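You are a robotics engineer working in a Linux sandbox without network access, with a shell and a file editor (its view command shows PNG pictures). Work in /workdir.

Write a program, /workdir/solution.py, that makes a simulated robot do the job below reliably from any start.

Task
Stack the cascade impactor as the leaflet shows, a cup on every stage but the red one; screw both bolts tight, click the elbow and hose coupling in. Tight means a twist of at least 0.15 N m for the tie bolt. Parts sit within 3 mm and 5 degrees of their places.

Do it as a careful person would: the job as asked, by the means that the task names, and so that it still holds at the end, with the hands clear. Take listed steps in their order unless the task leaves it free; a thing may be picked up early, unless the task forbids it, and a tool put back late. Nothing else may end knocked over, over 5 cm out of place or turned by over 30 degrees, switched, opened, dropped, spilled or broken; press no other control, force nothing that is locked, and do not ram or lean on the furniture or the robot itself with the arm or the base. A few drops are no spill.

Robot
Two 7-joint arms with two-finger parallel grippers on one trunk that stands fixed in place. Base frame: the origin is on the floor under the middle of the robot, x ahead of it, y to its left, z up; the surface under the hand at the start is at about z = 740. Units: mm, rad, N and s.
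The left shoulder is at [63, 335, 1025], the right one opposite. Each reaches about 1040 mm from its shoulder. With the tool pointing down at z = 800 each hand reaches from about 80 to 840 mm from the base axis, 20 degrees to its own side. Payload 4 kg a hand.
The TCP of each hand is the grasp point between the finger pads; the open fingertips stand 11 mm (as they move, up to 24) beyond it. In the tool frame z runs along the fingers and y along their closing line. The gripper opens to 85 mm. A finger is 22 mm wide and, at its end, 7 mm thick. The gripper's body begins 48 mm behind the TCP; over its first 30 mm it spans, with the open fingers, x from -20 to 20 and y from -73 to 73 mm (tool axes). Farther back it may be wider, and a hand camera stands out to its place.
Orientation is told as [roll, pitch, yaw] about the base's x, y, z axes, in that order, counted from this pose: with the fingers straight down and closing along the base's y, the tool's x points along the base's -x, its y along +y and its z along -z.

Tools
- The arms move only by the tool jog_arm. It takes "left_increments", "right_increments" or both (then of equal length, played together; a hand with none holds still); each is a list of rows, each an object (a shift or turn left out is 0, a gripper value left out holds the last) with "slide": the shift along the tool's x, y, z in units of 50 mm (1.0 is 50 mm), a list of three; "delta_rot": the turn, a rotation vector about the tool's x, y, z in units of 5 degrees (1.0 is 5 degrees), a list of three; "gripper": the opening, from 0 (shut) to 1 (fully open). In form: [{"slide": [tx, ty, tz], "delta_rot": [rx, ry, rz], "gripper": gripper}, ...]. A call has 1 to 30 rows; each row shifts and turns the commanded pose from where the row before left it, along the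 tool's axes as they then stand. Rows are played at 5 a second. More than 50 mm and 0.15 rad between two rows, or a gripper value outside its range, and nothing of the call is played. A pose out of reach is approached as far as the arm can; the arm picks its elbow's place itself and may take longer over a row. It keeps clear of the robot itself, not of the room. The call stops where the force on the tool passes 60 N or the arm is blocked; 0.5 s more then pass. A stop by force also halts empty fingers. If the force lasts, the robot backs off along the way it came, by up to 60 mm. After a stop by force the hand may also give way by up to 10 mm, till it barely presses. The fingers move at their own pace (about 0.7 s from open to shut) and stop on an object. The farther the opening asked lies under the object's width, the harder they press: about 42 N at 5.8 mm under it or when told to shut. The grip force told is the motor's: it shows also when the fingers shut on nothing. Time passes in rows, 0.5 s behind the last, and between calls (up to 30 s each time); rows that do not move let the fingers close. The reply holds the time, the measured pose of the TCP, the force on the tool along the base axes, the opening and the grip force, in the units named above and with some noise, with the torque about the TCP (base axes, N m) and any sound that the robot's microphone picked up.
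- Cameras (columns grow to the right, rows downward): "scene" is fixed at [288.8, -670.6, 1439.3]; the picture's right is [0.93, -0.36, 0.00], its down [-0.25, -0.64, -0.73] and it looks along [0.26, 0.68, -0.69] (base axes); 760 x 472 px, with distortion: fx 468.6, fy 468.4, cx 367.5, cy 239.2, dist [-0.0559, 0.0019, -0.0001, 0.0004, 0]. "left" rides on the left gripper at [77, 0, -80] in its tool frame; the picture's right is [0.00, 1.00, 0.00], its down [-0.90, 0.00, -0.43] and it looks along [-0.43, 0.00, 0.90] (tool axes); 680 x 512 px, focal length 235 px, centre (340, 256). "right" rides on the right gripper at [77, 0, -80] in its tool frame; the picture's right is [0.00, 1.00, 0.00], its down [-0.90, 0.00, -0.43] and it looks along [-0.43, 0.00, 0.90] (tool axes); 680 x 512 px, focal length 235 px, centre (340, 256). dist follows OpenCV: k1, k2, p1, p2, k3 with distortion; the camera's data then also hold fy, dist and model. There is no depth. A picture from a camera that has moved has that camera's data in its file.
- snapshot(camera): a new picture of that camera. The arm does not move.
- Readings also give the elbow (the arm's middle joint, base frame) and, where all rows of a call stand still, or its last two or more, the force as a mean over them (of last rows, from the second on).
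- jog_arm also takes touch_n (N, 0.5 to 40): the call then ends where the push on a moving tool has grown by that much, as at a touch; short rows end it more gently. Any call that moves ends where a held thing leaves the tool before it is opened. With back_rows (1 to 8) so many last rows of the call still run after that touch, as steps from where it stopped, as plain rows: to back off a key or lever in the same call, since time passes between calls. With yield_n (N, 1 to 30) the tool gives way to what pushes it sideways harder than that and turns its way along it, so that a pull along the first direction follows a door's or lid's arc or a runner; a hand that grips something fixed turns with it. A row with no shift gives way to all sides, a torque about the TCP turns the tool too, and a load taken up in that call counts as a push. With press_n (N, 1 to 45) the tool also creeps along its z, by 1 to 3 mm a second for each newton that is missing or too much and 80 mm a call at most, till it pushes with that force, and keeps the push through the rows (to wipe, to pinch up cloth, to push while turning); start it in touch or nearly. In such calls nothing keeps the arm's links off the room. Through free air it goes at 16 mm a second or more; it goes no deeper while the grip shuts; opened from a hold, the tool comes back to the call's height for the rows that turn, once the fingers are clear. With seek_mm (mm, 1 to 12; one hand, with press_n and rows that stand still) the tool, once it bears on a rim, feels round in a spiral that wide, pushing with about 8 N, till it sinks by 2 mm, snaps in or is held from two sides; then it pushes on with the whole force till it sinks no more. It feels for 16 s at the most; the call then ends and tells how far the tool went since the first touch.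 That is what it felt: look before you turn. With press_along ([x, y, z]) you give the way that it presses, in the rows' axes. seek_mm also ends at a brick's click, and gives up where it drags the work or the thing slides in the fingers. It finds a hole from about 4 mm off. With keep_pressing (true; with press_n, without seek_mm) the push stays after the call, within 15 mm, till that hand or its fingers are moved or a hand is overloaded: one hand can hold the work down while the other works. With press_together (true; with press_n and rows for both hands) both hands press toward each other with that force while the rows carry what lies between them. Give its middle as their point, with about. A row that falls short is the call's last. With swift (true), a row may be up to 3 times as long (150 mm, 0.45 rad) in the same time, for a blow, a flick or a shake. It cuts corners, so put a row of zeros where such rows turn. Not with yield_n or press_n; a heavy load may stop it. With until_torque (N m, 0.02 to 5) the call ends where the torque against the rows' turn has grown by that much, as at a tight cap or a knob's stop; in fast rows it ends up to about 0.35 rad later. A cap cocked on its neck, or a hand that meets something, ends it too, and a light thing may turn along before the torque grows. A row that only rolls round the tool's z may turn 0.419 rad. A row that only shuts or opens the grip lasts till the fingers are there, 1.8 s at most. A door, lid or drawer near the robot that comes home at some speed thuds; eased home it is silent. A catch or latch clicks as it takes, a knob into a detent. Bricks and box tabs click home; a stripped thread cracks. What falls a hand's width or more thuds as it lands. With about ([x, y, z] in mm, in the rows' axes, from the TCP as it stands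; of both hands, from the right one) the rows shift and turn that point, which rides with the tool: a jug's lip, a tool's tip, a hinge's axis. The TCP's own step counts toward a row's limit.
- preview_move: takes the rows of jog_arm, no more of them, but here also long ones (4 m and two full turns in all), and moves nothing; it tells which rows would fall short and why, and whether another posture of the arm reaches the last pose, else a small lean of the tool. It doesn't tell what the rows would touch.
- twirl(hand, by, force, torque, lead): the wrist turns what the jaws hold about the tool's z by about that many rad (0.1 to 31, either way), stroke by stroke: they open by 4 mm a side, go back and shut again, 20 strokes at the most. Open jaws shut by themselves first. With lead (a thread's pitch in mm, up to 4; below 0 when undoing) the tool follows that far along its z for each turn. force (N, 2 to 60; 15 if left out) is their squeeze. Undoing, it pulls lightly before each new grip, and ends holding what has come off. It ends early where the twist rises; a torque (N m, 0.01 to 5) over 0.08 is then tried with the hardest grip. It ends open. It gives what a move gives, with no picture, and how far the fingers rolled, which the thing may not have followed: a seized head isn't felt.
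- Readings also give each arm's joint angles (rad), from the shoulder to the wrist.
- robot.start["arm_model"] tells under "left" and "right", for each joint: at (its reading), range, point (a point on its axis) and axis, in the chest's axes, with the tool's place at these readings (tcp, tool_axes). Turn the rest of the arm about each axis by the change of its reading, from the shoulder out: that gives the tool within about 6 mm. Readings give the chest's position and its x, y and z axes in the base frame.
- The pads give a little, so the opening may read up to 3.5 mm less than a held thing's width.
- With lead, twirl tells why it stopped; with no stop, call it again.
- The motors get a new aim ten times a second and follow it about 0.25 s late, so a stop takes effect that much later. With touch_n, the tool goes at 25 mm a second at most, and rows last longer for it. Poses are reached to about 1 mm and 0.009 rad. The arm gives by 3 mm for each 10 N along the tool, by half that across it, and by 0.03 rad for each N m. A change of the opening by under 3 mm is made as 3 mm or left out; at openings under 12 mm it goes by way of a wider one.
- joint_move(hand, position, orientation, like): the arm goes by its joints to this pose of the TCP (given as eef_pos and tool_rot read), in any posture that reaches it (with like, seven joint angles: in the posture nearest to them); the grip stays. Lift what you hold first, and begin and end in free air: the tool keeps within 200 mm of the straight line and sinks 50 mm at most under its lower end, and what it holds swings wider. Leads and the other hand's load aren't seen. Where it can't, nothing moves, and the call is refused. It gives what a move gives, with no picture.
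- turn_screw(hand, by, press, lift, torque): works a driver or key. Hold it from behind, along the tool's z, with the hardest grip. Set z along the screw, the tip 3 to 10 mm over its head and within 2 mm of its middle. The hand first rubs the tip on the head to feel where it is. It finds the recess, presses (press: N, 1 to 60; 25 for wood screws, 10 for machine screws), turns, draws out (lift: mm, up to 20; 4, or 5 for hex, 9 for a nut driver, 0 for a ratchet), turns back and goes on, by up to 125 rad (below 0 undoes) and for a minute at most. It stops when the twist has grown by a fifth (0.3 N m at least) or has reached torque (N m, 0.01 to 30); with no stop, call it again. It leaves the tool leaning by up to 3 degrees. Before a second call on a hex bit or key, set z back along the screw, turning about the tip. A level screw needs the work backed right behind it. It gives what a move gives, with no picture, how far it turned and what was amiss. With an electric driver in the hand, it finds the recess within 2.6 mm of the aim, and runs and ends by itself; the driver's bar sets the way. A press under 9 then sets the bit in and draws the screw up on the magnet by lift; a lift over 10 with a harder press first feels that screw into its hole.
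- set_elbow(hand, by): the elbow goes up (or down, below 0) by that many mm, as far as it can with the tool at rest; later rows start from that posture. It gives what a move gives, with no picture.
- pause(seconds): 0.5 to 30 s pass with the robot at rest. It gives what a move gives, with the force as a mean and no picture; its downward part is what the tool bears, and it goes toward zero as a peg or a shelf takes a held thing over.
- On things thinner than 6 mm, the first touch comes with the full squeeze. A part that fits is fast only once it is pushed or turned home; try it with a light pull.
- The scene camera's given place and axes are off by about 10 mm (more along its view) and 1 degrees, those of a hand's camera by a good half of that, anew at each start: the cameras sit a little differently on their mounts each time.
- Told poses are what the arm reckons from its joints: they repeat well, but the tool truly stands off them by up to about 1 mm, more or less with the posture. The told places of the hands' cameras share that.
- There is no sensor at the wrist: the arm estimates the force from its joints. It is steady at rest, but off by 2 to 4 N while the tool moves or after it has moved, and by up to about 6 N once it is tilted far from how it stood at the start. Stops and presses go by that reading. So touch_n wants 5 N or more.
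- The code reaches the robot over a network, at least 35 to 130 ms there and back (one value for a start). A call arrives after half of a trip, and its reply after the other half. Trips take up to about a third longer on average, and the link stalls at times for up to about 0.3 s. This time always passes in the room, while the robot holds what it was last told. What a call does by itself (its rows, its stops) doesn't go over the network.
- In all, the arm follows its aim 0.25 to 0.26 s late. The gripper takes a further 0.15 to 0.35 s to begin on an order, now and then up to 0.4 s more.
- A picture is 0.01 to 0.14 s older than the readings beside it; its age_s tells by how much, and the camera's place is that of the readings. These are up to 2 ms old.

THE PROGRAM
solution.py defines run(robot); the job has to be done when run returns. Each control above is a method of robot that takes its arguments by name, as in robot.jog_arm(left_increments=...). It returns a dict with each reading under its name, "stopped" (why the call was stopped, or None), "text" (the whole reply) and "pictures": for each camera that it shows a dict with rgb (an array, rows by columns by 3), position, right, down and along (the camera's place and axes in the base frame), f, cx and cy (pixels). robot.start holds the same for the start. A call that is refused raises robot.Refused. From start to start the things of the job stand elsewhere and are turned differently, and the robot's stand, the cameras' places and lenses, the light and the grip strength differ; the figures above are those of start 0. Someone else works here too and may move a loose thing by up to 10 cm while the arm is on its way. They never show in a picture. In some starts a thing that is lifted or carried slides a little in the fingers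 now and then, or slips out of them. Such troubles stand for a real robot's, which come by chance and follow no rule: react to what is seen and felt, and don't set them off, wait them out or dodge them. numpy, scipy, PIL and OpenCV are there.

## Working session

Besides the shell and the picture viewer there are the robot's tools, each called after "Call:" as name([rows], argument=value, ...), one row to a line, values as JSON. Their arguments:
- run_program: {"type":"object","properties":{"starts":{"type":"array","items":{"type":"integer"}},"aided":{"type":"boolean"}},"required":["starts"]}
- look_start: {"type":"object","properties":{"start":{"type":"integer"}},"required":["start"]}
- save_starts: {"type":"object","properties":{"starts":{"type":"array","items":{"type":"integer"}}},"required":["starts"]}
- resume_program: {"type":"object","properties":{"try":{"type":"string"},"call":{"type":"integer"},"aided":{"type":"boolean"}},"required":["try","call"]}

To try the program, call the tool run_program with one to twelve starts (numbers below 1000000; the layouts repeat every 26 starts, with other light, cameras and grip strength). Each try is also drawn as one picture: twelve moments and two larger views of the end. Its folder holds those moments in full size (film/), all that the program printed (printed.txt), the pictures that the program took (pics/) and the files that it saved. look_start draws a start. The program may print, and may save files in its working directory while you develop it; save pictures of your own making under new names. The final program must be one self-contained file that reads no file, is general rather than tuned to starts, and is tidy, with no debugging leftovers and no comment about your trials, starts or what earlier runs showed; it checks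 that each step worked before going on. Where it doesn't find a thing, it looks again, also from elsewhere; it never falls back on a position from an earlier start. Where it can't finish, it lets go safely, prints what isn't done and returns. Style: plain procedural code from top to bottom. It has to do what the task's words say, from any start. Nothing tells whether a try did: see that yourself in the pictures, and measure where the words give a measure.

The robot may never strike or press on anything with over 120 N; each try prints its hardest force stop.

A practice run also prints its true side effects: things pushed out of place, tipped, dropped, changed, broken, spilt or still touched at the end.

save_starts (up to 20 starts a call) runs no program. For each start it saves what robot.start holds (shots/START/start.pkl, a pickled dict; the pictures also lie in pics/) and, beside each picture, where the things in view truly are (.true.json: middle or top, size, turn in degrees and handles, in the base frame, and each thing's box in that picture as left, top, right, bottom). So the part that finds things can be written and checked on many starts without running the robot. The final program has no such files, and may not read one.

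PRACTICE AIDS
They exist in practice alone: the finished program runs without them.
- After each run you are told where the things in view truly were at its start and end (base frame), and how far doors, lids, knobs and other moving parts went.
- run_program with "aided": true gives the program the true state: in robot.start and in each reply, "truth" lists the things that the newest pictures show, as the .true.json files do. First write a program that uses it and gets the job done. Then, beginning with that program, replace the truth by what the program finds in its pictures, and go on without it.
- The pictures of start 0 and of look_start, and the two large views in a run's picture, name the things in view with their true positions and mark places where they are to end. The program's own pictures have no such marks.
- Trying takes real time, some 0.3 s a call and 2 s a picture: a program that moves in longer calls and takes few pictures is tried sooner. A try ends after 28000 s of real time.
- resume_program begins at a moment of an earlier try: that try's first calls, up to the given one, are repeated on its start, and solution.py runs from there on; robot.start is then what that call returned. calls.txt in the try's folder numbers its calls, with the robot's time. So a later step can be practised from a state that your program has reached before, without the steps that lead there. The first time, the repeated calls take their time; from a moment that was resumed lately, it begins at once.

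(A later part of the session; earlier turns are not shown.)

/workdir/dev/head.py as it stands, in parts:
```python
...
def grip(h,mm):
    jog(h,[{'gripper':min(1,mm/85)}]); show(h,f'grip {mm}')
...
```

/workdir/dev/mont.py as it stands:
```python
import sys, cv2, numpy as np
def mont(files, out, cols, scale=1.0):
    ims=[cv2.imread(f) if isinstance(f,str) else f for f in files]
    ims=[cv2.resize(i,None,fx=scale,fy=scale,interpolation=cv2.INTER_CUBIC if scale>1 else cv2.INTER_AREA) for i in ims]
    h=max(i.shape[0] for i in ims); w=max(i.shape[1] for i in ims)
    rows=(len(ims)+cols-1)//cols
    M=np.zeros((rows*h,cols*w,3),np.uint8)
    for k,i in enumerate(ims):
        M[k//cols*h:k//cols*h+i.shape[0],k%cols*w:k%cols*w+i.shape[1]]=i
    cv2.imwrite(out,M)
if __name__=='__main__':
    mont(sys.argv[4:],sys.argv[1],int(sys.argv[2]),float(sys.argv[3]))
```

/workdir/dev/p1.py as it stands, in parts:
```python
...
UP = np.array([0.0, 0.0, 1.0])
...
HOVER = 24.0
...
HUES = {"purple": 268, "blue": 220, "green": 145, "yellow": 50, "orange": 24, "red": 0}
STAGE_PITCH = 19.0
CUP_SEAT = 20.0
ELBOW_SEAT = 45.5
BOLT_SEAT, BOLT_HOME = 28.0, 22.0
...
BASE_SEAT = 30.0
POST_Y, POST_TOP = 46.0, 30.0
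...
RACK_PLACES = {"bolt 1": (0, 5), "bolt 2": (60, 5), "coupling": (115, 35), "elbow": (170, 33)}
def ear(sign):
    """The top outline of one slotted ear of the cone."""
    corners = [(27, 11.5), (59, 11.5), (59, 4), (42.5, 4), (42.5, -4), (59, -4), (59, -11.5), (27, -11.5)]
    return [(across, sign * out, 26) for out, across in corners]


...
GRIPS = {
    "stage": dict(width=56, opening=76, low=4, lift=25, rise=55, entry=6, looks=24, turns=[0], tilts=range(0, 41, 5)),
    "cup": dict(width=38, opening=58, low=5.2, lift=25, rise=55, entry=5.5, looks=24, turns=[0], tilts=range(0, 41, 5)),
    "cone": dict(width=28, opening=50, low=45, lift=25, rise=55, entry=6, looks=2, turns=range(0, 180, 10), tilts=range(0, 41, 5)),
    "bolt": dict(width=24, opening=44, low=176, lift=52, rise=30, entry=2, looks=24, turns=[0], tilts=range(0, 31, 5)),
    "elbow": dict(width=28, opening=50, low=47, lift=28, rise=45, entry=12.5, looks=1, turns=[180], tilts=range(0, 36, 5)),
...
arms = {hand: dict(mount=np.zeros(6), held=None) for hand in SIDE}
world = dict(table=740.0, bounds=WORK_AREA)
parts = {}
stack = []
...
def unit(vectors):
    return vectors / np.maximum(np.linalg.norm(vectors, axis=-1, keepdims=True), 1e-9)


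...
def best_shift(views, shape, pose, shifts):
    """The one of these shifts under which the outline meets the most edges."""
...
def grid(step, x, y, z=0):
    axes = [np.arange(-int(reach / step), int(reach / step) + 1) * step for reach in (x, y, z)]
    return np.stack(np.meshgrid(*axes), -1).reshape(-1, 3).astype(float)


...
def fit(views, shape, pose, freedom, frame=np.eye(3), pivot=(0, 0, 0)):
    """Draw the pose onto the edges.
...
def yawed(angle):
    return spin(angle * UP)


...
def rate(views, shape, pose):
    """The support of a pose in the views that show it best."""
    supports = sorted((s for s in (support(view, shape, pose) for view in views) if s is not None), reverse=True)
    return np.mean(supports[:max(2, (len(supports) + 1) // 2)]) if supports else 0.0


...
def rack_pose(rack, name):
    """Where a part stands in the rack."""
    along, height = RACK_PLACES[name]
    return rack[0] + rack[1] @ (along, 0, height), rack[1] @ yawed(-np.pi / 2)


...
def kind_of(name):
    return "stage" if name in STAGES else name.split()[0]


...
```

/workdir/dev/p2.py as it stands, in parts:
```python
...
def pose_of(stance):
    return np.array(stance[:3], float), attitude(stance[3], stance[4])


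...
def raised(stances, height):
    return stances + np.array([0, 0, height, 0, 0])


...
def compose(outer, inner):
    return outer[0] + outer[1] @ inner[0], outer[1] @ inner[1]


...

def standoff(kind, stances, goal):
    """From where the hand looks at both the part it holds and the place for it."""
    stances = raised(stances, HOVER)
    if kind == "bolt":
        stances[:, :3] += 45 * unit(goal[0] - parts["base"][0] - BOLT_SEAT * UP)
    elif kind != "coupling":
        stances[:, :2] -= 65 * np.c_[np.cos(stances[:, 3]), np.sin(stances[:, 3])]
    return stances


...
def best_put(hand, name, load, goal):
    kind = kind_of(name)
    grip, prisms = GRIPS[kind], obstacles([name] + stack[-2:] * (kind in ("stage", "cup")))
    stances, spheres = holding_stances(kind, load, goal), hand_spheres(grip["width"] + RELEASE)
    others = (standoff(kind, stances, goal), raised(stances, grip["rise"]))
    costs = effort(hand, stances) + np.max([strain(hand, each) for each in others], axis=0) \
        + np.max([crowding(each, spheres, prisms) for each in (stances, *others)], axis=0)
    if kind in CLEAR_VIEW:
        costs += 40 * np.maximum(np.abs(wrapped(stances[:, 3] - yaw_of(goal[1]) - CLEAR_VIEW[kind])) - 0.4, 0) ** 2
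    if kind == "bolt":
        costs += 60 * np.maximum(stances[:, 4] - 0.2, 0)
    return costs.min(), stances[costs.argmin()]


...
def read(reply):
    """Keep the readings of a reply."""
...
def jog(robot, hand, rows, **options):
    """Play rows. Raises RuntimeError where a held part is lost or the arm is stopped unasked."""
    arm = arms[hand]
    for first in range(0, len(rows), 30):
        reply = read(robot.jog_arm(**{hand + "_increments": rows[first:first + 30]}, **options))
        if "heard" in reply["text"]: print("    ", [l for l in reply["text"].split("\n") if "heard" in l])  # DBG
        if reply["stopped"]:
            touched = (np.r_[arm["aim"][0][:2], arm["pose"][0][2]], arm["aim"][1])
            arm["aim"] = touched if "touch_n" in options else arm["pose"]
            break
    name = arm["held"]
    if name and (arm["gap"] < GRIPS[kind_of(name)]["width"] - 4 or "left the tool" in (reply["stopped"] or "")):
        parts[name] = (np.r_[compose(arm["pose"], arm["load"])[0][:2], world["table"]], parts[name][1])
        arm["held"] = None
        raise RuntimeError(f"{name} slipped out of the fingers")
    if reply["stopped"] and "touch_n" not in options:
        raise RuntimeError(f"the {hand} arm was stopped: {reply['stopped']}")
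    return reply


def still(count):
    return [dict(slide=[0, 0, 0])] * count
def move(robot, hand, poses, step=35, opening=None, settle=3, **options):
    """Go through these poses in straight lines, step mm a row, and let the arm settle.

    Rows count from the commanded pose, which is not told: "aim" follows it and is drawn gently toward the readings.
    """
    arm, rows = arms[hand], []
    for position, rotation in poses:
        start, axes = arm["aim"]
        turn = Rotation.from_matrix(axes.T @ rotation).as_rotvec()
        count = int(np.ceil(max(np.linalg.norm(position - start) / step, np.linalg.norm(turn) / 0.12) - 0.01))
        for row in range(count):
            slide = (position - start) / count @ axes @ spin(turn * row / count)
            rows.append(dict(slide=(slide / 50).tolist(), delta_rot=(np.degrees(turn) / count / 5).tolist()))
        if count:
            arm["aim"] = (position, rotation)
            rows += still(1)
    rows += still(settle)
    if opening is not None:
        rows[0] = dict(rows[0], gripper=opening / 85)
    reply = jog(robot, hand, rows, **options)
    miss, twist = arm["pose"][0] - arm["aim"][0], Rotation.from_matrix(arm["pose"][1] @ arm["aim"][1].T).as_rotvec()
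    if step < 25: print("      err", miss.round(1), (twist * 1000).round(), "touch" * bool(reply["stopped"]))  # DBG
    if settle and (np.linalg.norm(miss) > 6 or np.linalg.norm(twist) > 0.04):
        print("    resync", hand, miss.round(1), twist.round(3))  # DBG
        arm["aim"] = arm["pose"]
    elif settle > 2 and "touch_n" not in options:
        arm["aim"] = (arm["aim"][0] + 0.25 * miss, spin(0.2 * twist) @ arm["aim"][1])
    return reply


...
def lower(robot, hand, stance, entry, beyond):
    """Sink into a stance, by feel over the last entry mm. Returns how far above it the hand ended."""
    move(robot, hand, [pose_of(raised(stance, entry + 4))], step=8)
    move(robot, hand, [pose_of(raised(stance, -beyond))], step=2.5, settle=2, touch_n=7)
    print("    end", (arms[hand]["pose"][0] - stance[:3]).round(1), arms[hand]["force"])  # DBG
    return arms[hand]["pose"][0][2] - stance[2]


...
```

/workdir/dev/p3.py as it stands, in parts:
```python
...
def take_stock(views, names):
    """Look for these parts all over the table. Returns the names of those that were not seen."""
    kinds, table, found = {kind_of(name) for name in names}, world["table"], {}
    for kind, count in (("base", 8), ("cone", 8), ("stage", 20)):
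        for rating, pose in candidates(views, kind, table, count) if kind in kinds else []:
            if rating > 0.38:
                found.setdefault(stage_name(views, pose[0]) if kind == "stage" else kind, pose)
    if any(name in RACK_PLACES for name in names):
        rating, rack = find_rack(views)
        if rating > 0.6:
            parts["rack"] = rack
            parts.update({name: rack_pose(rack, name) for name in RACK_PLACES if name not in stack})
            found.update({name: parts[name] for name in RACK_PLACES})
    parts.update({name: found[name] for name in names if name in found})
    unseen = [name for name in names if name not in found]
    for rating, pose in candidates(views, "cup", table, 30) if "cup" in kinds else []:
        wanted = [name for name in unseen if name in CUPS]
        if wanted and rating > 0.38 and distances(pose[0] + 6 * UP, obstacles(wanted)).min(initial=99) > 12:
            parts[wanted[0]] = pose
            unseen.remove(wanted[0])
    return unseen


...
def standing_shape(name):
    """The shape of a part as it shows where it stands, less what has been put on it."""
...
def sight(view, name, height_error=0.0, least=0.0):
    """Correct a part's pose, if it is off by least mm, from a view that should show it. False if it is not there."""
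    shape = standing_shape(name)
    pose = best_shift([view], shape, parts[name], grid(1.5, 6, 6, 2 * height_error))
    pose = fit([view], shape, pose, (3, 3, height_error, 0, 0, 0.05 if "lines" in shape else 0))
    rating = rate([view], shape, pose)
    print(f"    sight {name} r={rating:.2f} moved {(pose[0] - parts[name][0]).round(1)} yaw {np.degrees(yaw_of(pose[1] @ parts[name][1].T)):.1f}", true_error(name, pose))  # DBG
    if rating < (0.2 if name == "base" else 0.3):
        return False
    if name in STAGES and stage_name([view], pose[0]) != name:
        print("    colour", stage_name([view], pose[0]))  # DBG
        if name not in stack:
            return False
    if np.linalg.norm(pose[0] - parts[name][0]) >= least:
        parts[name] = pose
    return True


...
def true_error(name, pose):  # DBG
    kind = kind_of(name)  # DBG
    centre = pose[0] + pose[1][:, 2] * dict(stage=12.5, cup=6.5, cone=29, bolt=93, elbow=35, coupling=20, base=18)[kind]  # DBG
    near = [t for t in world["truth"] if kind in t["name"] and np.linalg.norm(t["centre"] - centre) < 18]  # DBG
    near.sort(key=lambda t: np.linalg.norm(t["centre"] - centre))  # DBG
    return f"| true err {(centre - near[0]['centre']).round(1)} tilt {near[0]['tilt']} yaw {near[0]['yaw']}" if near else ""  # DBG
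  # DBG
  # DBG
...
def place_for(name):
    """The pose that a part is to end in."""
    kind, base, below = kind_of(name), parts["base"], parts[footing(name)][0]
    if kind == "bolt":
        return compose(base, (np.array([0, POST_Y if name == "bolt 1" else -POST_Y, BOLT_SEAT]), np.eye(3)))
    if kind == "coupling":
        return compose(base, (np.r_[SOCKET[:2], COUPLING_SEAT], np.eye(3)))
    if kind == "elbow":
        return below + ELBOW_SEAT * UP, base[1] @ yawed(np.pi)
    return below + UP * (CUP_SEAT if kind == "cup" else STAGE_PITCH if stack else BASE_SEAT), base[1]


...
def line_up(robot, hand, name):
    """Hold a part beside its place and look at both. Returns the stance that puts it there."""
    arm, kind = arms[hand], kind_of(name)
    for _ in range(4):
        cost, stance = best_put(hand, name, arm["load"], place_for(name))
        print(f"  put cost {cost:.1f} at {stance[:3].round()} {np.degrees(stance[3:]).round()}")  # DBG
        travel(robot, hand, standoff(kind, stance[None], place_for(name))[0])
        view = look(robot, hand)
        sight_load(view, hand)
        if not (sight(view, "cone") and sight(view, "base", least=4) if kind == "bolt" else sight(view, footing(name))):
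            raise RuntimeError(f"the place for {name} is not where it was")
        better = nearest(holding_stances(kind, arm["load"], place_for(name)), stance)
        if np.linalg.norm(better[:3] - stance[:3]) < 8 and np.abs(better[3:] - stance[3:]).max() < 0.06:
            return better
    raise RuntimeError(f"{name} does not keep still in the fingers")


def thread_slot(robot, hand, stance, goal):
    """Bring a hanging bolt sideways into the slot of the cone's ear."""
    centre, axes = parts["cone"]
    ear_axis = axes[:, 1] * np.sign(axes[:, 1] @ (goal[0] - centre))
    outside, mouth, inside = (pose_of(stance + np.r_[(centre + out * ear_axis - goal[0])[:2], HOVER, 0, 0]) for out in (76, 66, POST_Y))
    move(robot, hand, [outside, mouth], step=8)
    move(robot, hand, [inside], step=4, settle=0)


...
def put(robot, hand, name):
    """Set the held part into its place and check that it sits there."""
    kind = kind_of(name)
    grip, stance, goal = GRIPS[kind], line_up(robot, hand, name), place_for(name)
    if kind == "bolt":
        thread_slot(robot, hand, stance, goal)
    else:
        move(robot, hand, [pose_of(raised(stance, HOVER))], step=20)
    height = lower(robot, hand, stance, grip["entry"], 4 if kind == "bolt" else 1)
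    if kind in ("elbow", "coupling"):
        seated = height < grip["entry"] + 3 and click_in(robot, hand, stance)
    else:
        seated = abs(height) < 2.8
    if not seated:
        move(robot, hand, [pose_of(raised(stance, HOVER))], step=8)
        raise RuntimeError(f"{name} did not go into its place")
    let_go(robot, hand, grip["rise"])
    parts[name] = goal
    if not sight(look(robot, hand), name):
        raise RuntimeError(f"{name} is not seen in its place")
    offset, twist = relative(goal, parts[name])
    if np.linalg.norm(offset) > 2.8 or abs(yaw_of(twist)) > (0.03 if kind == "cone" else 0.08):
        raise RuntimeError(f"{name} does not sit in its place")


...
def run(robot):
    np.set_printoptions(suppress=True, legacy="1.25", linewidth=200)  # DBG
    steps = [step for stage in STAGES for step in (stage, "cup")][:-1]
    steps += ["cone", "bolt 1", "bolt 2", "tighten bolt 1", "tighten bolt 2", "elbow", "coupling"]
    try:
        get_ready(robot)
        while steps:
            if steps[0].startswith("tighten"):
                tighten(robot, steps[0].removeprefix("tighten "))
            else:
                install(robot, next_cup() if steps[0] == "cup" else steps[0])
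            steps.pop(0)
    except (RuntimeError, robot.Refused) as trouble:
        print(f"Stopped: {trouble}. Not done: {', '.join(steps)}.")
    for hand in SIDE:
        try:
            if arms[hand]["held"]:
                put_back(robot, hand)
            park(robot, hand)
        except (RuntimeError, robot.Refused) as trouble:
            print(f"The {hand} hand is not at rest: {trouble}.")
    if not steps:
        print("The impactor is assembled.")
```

View /workdir/view/a.png

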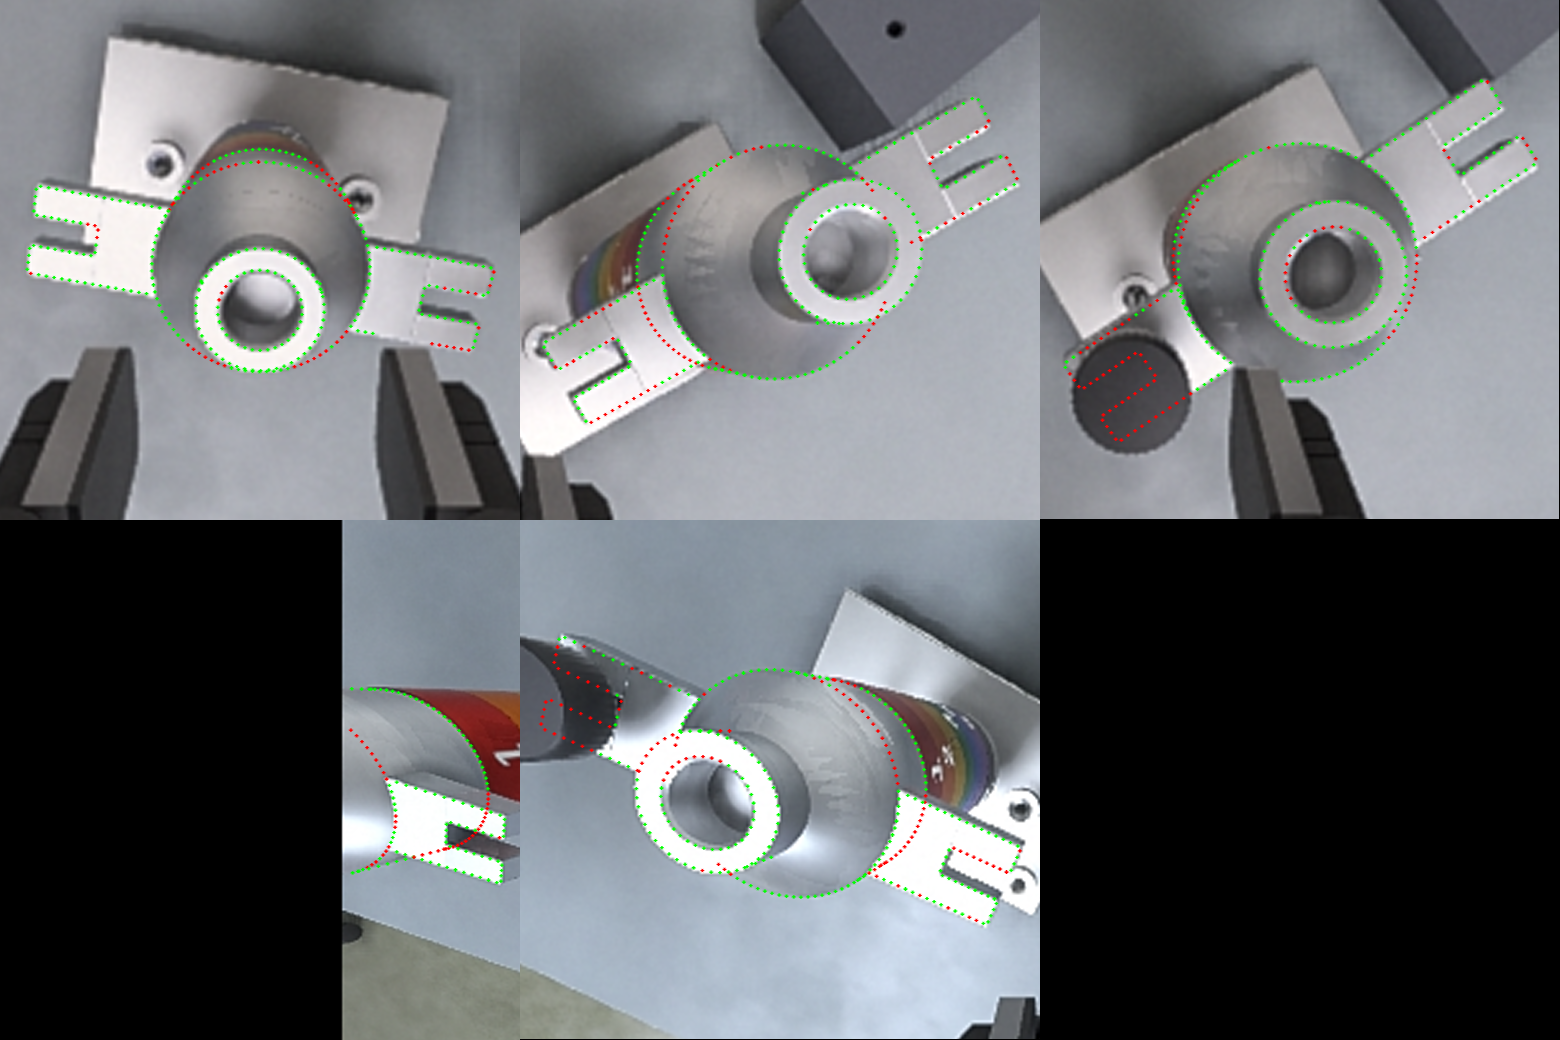

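```bash
cd /workdir && cat runs/018_start4/printed.txt | cut -c1-150 | sed -n '/^bolt 1 t/,$p' | head -14; grep -A8 "^cone t" runs/018_start4/printed.txt | head -3; ls runs/018_start4/pics/*.png | tail -9 | tr '\n' ' '; grep -n -B3 -A3 "slipped" runs/018_start19/printed.txt | cut -c1-120 | sed -n 17,32p; P=runs/018_start4/pics; python dev/mont.py view/a.png 2 1 $(ls $P/*.png | tail -7 | head -2)
```

```text
bolt 1 t=504.2 right cost 22.4 at [ 674. -236.  946.] [-30.  15.]
    sight bolt 1 r=0.68 moved [-0.2  0.1  0. ] yaw 0.0 | true err [ 0.3 -0.4 -0.7] tilt 0 yaw -75.0
      err [-0.4  0.   0.2] [-2.  1. -2.] 
      err [-0.5  0.   0. ] [-2.  1. -2.] 
    end [-0.5  0.   0. ] [-1.5  0.3  2.4]
    gap 24.1 q [ 0.57  0.74  0.65  1.25 -0.3   1.06 -0.5 ]
      err [-1.1 -0.2 -0.4] [-2.  1. -2.] 
  put cost 21.5 at [698. -27. 970.] [45. 15.]
    load steady* r=0.62 n=94 [ 0.1 -0.2 -0. ] [0. 0. 0.] | true err [-0.2  0.2 -0.6] tilt 0 yaw 0.0
    load slid r=0.64 n=95 [ 1.1 -0.2 -1.2] [-0.  -0.2 -0. ] | true err [-0.8 -0.4 -1.8] tilt 0 yaw 0.0
    sight cone r=0.00 moved [-0.5 -0.3  0. ] yaw -0.1 | true err [-0.2  0.3 -0.7] tilt 0 yaw 90.0
the place for bolt 1 is not where it was; trying again
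  put cost 21.6 at [698. -27. 970.] [45. 15.]
    load steady* r=0.62 n=92 [-0.  -0.1 -0. ] [0. 0. 0.] | true err [-0.3  0.2 -0.6] tilt 0 yaw 0.0
cone t=474.7 left cost 1.6 at [818. 305. 811.] [ 3. 25.]
    sight cone r=0.73 moved [-0.   0.2  0. ] yaw -0.5 | true err [ 0.6  0.3 -0.7] tilt 0 yaw 132.0
      err [0.6 0.4 0.1] [-0.  1.  3.] 
runs/018_start4/pics/276_left.png runs/018_start4/pics/282_left.png runs/018_start4/pics/286_right.png runs/018_start4/pics/293_right.png runs/018_start4/pics/295_right.png runs/018_start4/pics/297_right.png runs/018_start4/pics/299_right.png runs/018_start4/pics/301_right.png runs/018_start4/pics/303_right.png 144-      err [-0.2 -0.4 -1.1] [ 1. -2. -0.] 
145-    end [-0.2 -0.4 -1.1] [ 1.6 -0.6  0.6]
146-    gap 38.0 q [ 0.25  0.77  0.31  1.76 -0.36  0.66  0.52]
147:cup 2 slipped out of the fingers; trying again
148-      err [-0.2  0.3 -0.1] [0. 0. 0.] 
149-cup 2 t=337.6 right cost 0.5 at [ 535. -306.  767.] [15.  0.]
150-    sight cup 2 r=0.59 moved [-0.2 -3.7  0. ] yaw 0.0 | true err [-0.7  0.1 -0.1] tilt 0 yaw -138.0
--
254-      err [ 0.2 -0.4 -0.3] [-4.  2.  2.] 
255-    end [ 0.2 -0.4 -0.3] [-0.8 -1.  -0.5]
256-    gap 28.0 q [ 0.22  0.93 -0.28  1.28  0.59  0.7  -0.83]
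257:cone slipped out of the fingers; trying again
258-      err [ 0.   0.2 -0.5] [0. 0. 0.] 
259-cone t=518.3 left cost 1.2 at [714. 132. 811.] [ 4. 20.]
260-    sight cone r=0.64 moved [0.8 0.7 0. ] yaw -0.4 | true err [-0.1 -0.2 -0.6] tilt 0 yaw -26.0
```

View /workdir/view/a.png

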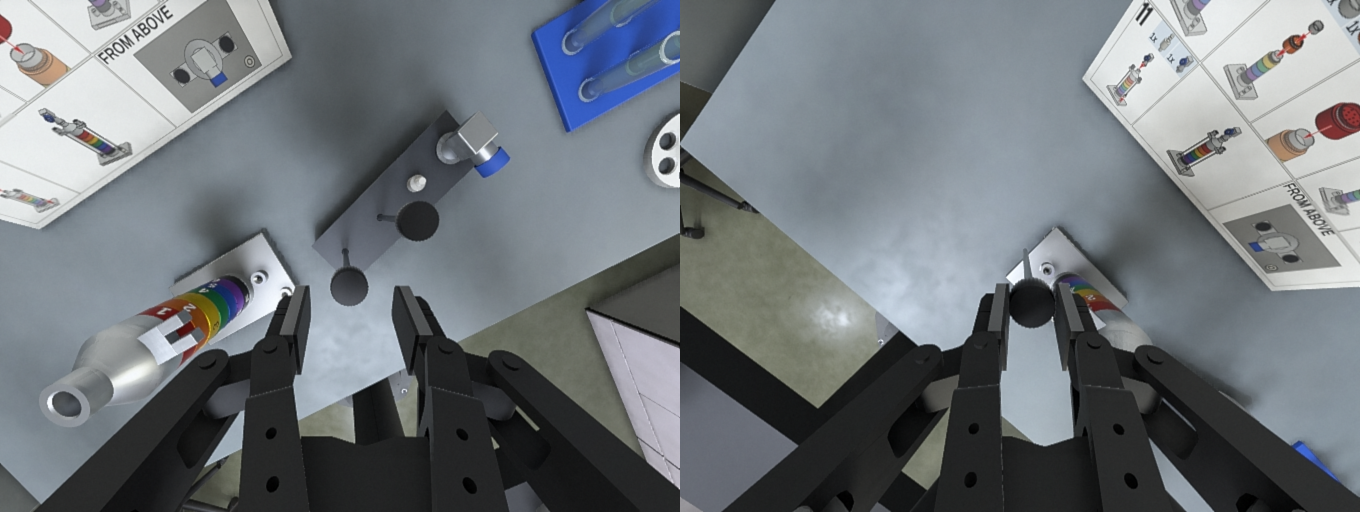

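```bash
cd /workdir && python - <<'EOF'
import re
def sub(f, a, b):
    s=open(f).read(); assert s.count(a)==1,(f,a,s.count(a)); open(f,'w').write(s.replace(a,b))
p2,p3='dev/p2.py','dev/p3.py'
sub(p2,'''def standoff(kind, stances, goal):
    """From where the hand looks at both the part it holds and the place for it."""
    stances = raised(stances, HOVER)
    if kind == "bolt":
        stances[:, :3] += 45 * unit(goal[0] - parts["base"][0] - BOLT_SEAT * UP)
''','''def standoff(kind, stances):
    """From where the hand looks at both the part it holds and the place for it."""
    stances = raised(stances, HOVER)
    if kind == "bolt":
        stances[:, :3] -= 70 * parts["base"][1][:, 0]
''')
sub(p2,'''    others = (standoff(kind, stances, goal), raised(stances, grip["rise"]))
''','''    others = [standoff(kind, stances), raised(stances, grip["rise"])]
    if kind == "bolt":
        others.append(stances + np.r_[0.7 * (goal[0] - parts["base"][0])[:2], HOVER, 0, 0])
''')
sub(p2,'''        if "heard" in reply["text"]: print("    ", [l for l in reply["text"].split("\\n") if "heard" in l])  # DBG
        if reply["stopped"]:
            touched = (np.r_[arm["aim"][0][:2], arm["pose"][0][2]], arm["aim"][1])
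            arm["aim"] = touched if "touch_n" in options else arm["pose"]
            break
    name = arm["held"]
    if name and (arm["gap"] < GRIPS[kind_of(name)]["width"] - 4 or "left the tool" in (reply["stopped"] or "")):
        parts[name] = (np.r_[compose(arm["pose"], arm["load"])[0][:2], world["table"]], parts[name][1])
        arm["held"] = None
        raise RuntimeError(f"{name} slipped out of the fingers")
    if reply["stopped"] and "touch_n" not in options:
        raise RuntimeError(f"the {hand} arm was stopped: {reply['stopped']}")
    return reply
''','''        if reply["stopped"]:
            break
    name = arm["held"]
    if name and (arm["gap"] < GRIPS[kind_of(name)]["width"] - 4 or "left the tool" in (reply["stopped"] or "")):
        below = np.r_[compose(arm["pose"], arm["load"])[0][:2], world["table"]]
        print("    lost at", (compose(arm["pose"], arm["load"])[0] - parts[name][0]).round(), arm["gap"])  # DBG
        if np.linalg.norm((below - parts[name][0])[:2]) > 70:
            parts[name] = (below, parts[name][1])
        arm.update(held=None, aim=arm["pose"])
        raise RuntimeError(f"{name} slipped out of the fingers")
    if reply["stopped"] and "touch_n" not in options:
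        arm["aim"] = arm["pose"]
        raise RuntimeError(f"the {hand} arm was stopped: {reply['stopped']}")
    return reply
''')
sub(p2,'''    arm, rows = arms[hand], []
    for position, rotation in poses:
''','''    arm, rows, origin = arms[hand], [], arms[hand]["aim"][0]
    for position, rotation in poses:
''')
sub(p2,'''    reply = jog(robot, hand, rows, **options)
    miss,''','''    reply = jog(robot, hand, rows, **options)
    if reply["stopped"]:
        line = unit(arm["aim"][0] - origin)
        arm["aim"] = (origin + line * (line @ (arm["pose"][0] - origin)), arm["aim"][1])
    miss,''')
sub(p3,'''        if rating > 0.6:
            parts["rack"] = rack
            parts.update({name: rack_pose(rack, name) for name in RACK_PLACES if name not in stack})
            found.update({name: parts[name] for name in RACK_PLACES})
''','''        if rating > 0.6:
            parts["rack"] = rack
            standing = {name: rack_pose(rack, name) for name in RACK_PLACES if name not in stack}
            print("    rack", round(rating, 2), [round(rate(views, standing_shape(name), pose), 2) for name, pose in standing.items()])  # DBG
            parts.update({name: pose for name, pose in standing.items() if name not in names})
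            found.update(standing)
''')
sub(p3,'''    pose = best_shift([view], shape, parts[name], grid(1.5, 6, 6, 2 * height_error))
    pose = fit([view], shape, pose, (3, 3, height_error, 0, 0, 0.05 if "lines" in shape else 0))
    rating = rate([view], shape, pose)
''','''    position, rotation = parts[name]
    turns = np.radians(np.arange(-7.5, 8, 2.5)) if name == "cone" else [0]
    poses = [best_shift([view], shape, (position, yawed(turn) @ rotation), grid(1.5, 6, 6, 2 * height_error)) for turn in turns]
    poses = [fit([view], shape, pose, (3, 3, height_error, 0, 0, 0.05 if "lines" in shape else 0)) for pose in poses]
    rating, pose = max(((rate([view], shape, pose), pose) for pose in poses), key=lambda item: item[0])
''')
sub(p3,'''    return below + UP * (CUP_SEAT if kind == "cup" else STAGE_PITCH if stack else BASE_SEAT), base[1]
''','''    if kind == "cup":
        return below + CUP_SEAT * UP, base[1]
    inward = np.clip((base[0] - below)[:2], -STAGE_PLAY, STAGE_PLAY)
    return below + np.r_[inward, STAGE_PITCH if stack else BASE_SEAT], base[1]
''')
sub(p3,'''    """The pose that a part is to end in."""''','''    """The pose that a part is to end in. The play between the stages is used to keep the stack over the base."""''')
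sub('dev/p1.py','STAGE_PITCH = 19.0\n','STAGE_PITCH, STAGE_PLAY = 19.0, 0.8\n')
sub(p3,'standoff(kind, stance[None], place_for(name))[0]','standoff(kind, stance[None])[0]')
sub(p3,'''def thread_slot(robot, hand, stance, goal):
    """Bring a hanging bolt sideways into the slot of the cone's ear."""
    centre, axes = parts["cone"]
    ear_axis = axes[:, 1] * np.sign(axes[:, 1] @ (goal[0] - centre))
    outside, mouth, inside = (pose_of(stance + np.r_[(centre + out * ear_axis - goal[0])[:2], HOVER, 0, 0]) for out in (76, 66, POST_Y))
    move(robot, hand, [outside, mouth], step=8)
    move(robot, hand, [inside], step=4, settle=0)
''','''def slot_way(stance, goal):
    """The poses that bring a hanging bolt round the end of the cone's ear and sideways into its slot."""
    centre, axes = parts["cone"]
    outward = axes[:, 1] * np.sign(axes[:, 1] @ (goal[0] - centre))
    spots = [centre + out * outward - front * parts["base"][1][:, 0] for out, front in ((76, 25), (76, 0), (66, 0), (POST_Y, 0))]
    return [pose_of(stance + np.r_[(spot - goal[0])[:2], HOVER, 0, 0]) for spot in spots]
''')
sub(p3,'''    if kind == "bolt":
        thread_slot(robot, hand, stance, goal)
    else:
        move(robot, hand, [pose_of(raised(stance, HOVER))], step=20)
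    height = lower(robot, hand, stance, grip["entry"], 4 if kind == "bolt" else 1)
''','''    way = slot_way(stance, goal) if kind == "bolt" else [pose_of(raised(stance, HOVER))]
    move(robot, hand, way[:3], step=15)
    if kind == "bolt" and move(robot, hand, way[3:], step=3, settle=2, touch_n=7)["stopped"]:
        move(robot, hand, way[2::-1], step=8)
        raise RuntimeError(f"{name} missed the slot")
    height = lower(robot, hand, stance, grip["entry"], 4 if kind == "bolt" else 1)
''')
sub(p3,'''        move(robot, hand, [pose_of(raised(stance, HOVER))], step=8)
        raise RuntimeError(f"{name} did not go into its place")''','''        move(robot, hand, way[::-1], step=8)
        raise RuntimeError(f"{name} did not go into its place")''')
sub(p3,'''    return f"| true err {(centre - near[0]['centre']).round(1)} tilt {near[0]['tilt']} yaw {near[0]['yaw']}" if near else ""  # DBG''',
'''    return f"| true err {(centre - near[0]['centre']).round(1)} at {near[0]['centre']} tilt {near[0]['tilt']} yaw {near[0]['yaw']}" if near else ""  # DBG''')
sub(p3,'''    np.set_printoptions(suppress=True, legacy="1.25", linewidth=200)  # DBG
''','')
EOF
cat > dev/wrap.py <<'EOF'


# ---- development wrapper
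import builtins as _b, pickle as _p, base64 as _64, time as _t, traceback as _tb
RESUME = None
_run, _install, _tighten, _ready, _next_cup = run, install, tighten, get_ready, next_cup
_D = dict(calls=0, step=0, log=None)


def print(*a):
    text = " ".join(map(str, a))
    _D["log"].write(text + "\n")
    if not text.startswith(" ") and " t=" not in text and not text.startswith("tables"):
        _b.print(text[:150])


class _Proxy:
    def __init__(self, robot):
        self.r, self.start, self.Refused = robot, robot.start, robot.Refused

    def __getattr__(self, name):
        def call(**k):
            _D["calls"] += 1
            reply = getattr(self.r, name)(**k)
            heard = [l for l in reply["text"].split("\n") if "heard" in l]
            if name == "snapshot": print(f"    [{_D['calls']}] pic {k['camera']} gap {reply[k['camera'] + '_finger_gap'] if k['camera'] != 'scene' and k['camera'] + '_finger_gap' in reply else ''}")
            if heard or reply["stopped"]: print(f"    [{_D['calls']}] {name} {(reply['stopped'] or '')[:160]} {heard or ''}")
            return reply
        return call


def _step(f):
    def g(robot, name):
        _D["step"] += 1
        if RESUME and _D["step"] < RESUME["step"]:
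            return
        state = dict(arms=arms, world={k: v for k, v in world.items() if k not in ("reply", "truth")}, parts=parts, stack=stack, step=_D["step"], calls=_D["calls"])
        _p.dump(state, open(f"state_{_D['step']:02d}.pkl", "wb"))
        print(f" == step {_D['step']} {name} call {_D['calls']} real {_t.time() - _D['t0']:.0f} cpu {_t.process_time():.0f}")
        f(robot, name)
    return g


install, tighten = _step(_install), _step(_tighten)


def next_cup():
    return "cup" if RESUME and _D["step"] + 1 < RESUME["step"] else _next_cup()


def get_ready(robot):
    if not RESUME:
        return _ready(robot)
    for hand in arms:
        arms[hand].update(RESUME["arms"][hand])
    world.update(RESUME["world"]); parts.update(RESUME["parts"]); stack.extend(RESUME["stack"]); _D["calls"] = RESUME["calls"]
    world["reply"] = robot.start


def run(robot):
    np.set_printoptions(suppress=True, legacy="1.25", linewidth=200)
    _D.update(log=open("log.txt", "w", buffering=1), t0=_t.time())
    try:
        _run(_Proxy(robot))
    except Exception:
        print(_tb.format_exc()); _b.print(_tb.format_exc()[-700:])
    _b.print("clock", world["reply"]["clock"], "real", round(_t.time() - _D["t0"]), "cpu", round(_t.process_time()))
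EOF
cat > dev/build.sh <<'EOF'
#!/bin/bash
# build.sh: dev build (log.txt, states) | build.sh clean | build.sh resume RUN STEP
cd /workdir
cat dev/p1.py dev/p2.py dev/p3.py > dev/sol.py
if [ "$1" = clean ]; then grep -v '# DBG$' dev/sol.py > solution.py
else cat dev/sol.py dev/wrap.py > solution.py; fi
if [ "$1" = resume ]; then python - "$2" "$3" <<'PY'
import sys,base64,pickle
raw=open(f'runs/{sys.argv[1]}/state_{int(sys.argv[2]):02d}.pkl','rb').read()
s=open('solution.py').read().replace('RESUME = None','RESUME = _p.loads(_64.b64decode("%s"))'%base64.b64encode(raw).decode())
open('solution.py','w').write(s); print('resume at call',pickle.loads(raw)['calls'])
PY
fi
python -m py_compile solution.py; wc -l solution.py
EOF
dev/build.sh; cat dev/t4.py; ls /tmp/parts*.pkl | wc -l
```

```text
1295 solution.py
from off import *
import sol as M
def goto(h,st,op=0):
    a=M.arms[h]
    for o in M.SIDE:
        if o!=h and not M.arms[o]['parked']:
            M.plan_way(o,M.rest_stance(o),0); M.arms[o].update(aim=M.pose_of(M.rest_stance(o)),pose=M.pose_of(M.rest_stance(o)),parked=True)
    w=M.plan_way(h,st,op); a.update(aim=M.pose_of(st),pose=M.pose_of(st),parked=False)
    if op: a['gap']=op
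    return w
def at(h,st): M.arms[h].update(aim=M.pose_of(st),pose=M.pose_of(st))
def sim(P,W,tag):
    M.parts.clear(); M.stack.clear(); M.parts.update(P); M.world.update(W); t0=time.time(); out=[]
    for h in M.SIDE: M.arms[h].update(aim=M.pose_of(M.rest_stance(h)),pose=M.pose_of(M.rest_stance(h)),parked=True,gap=85,held=None)
    steps=[x for st in M.STAGES for x in (st,'cup')][:-1]+['cone','bolt 1','bolt 2','elbow','coupling']
    for n in steps:
        if n=='cup': n=M.next_cup()
        k=M.kind_of(n); g=M.GRIPS[k]; goal=M.place_for(n)
        c,h,load,st=M.plan_grip(n,goal)
        goto(h,M.raised(st,g["rise"]),g['opening']); at(h,M.raised(st,g['lift'])); M.arms[h].update(held=n,load=load,gap=g['width'])
        c2,st2=M.best_put(h,n,load,goal)
        w=goto(h,M.standoff(k,st2[None],goal)[0]); at(h,M.raised(st2,g["rise"])); M.arms[h].update(held=None,gap=g['width']+14)
        M.parts[n]=goal; M.stack.append(n)
        if c>14 or k not in('stage','cup'): out.append(f"{n}:{h[0]} {c:.0f}({c2:.0f}) h{np.degrees(st[3]):.0f}>{np.degrees(st2[3]):.0f} t{np.degrees(st[4]):.0f}")
        if k=='bolt': hh,s3=M.twirl_stance(n); out[-1]+=f' tw {hh[0]}{np.degrees(s3[4]):.1f}'
    print(tag,round(time.time()-t0),'; '.join(out),flush=True)
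if __name__=='__main__':
    for s in map(int,sys.argv[1:]): sim(*pickle.load(open(f'/tmp/parts{s}.pkl','rb')),s)
12
```

```bash
cd /workdir/dev && sed -i 's/M.standoff(k,st2\[None\],goal)/M.standoff(k,st2[None])/' t4.py && (python t4.py 0 1 2 3 4 5 > /tmp/a.txt & python t4.py 6 7 8 9 10 11 > /tmp/b.txt; wait); cat /tmp/a.txt /tmp/b.txt | cut -c1-330
```

```text
0 8 cone:l 1(1) h-19>-30 t20; bolt 1:r 20(19) h45>30 t15 tw l0.0; bolt 2:r 9(9) h15>30 t10 tw r0.0; elbow:r 2(1) h-15>-0 t20; coupling:r 16(10) h90>-105 t-25
1 10 cone:r 1(0) h16>30 t15; bolt 1:r 12(12) h50>30 t10 tw r0.0; bolt 2:r 9(9) h5>30 t10 tw r0.0; elbow:r 1(0) h5>-0 t10; coupling:r 15(10) h80>-105 t-25
2 8 cone:l 1(1) h-50>10 t15; bolt 1:r 20(19) h41>30 t15 tw l0.0; bolt 2:r 9(9) h11>30 t10 tw r0.0; elbow:r 2(1) h-4>-0 t20; coupling:r 16(10) h101>-105 t-25
3 9 cone:l 1(1) h-14>-40 t20; bolt 1:r 16(16) h48>30 t10 tw l0.0; bolt 2:r 9(9) h3>30 t10 tw r0.0; elbow:r 2(1) h3>-0 t15; coupling:r 16(10) h93>-105 t-25
4 12 cone:l 2(1) h2>-40 t25; bolt 1:r 17(16) h-29>30 t15 tw r6.0; bolt 2:r 9(9) h1>30 t10 tw r0.0; elbow:r 2(1) h16>0 t20; coupling:r 15(10) h-89>-105 t-25
5 10 cone:l 1(1) h-4>-50 t20; bolt 1:r 12(12) h53>30 t10 tw r0.0; bolt 2:r 9(9) h8>30 t10 tw r0.0; elbow:r 1(0) h8>-0 t10; coupling:r 16(10) h98>-105 t-25
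6 9 cone:l 1(1) h-33>-30 t20; bolt 1:r 12(12) h48>30 t10 tw r0.0; bolt 2:r 9(9) h3>30 t10 tw r0.0; elbow:r 1(0) h3>-0 t10; coupling:r 15(10) h78>-105 t-25
7 11 cone:l 1(0) h-32>-30 t15; bolt 1:r 16(16) h41>30 t15 tw l0.0; bolt 2:r 9(9) h11>30 t10 tw r0.0; elbow:r 1(0) h-4>-0 t15; coupling:r 16(10) h-94>-105 t-25
8 7 cone:r 3(1) h48>-20 t25; bolt 1:r 20(19) h46>30 t15 tw l0.0; bolt 2:r 9(9) h16>30 t10 tw r0.0; elbow:r 2(1) h1>-0 t20; coupling:r 16(10) h-74>-105 t-25
9 10 cone:l 1(0) h-70>-0 t10; bolt 1:l 16(12) h-42>-30 t15 tw l0.0; bolt 2:r 9(9) h18>30 t10 tw r0.0; elbow:r 3(1) h3>-0 t20; coupling:r 15(10) h63>-105 t-25
10 11 cone:l 1(0) h-12>-30 t15; bolt 1:r 15(15) h27>30 t10 tw l0.0; bolt 2:r 9(9) h12>30 t10 tw r0.0; elbow:r 2(0) h-33>-0 t15; coupling:r 15(10) h57>-105 t-25
11 13 cone:l 1(1) h1>-60 t20; bolt 1:r 12(12) h49>30 t10 tw r0.0; bolt 2:r 9(9) h4>30 t10 tw r0.0; elbow:r 1(0) h4>0 t10; coupling:r 15(10) h-56>-90 t-25
```

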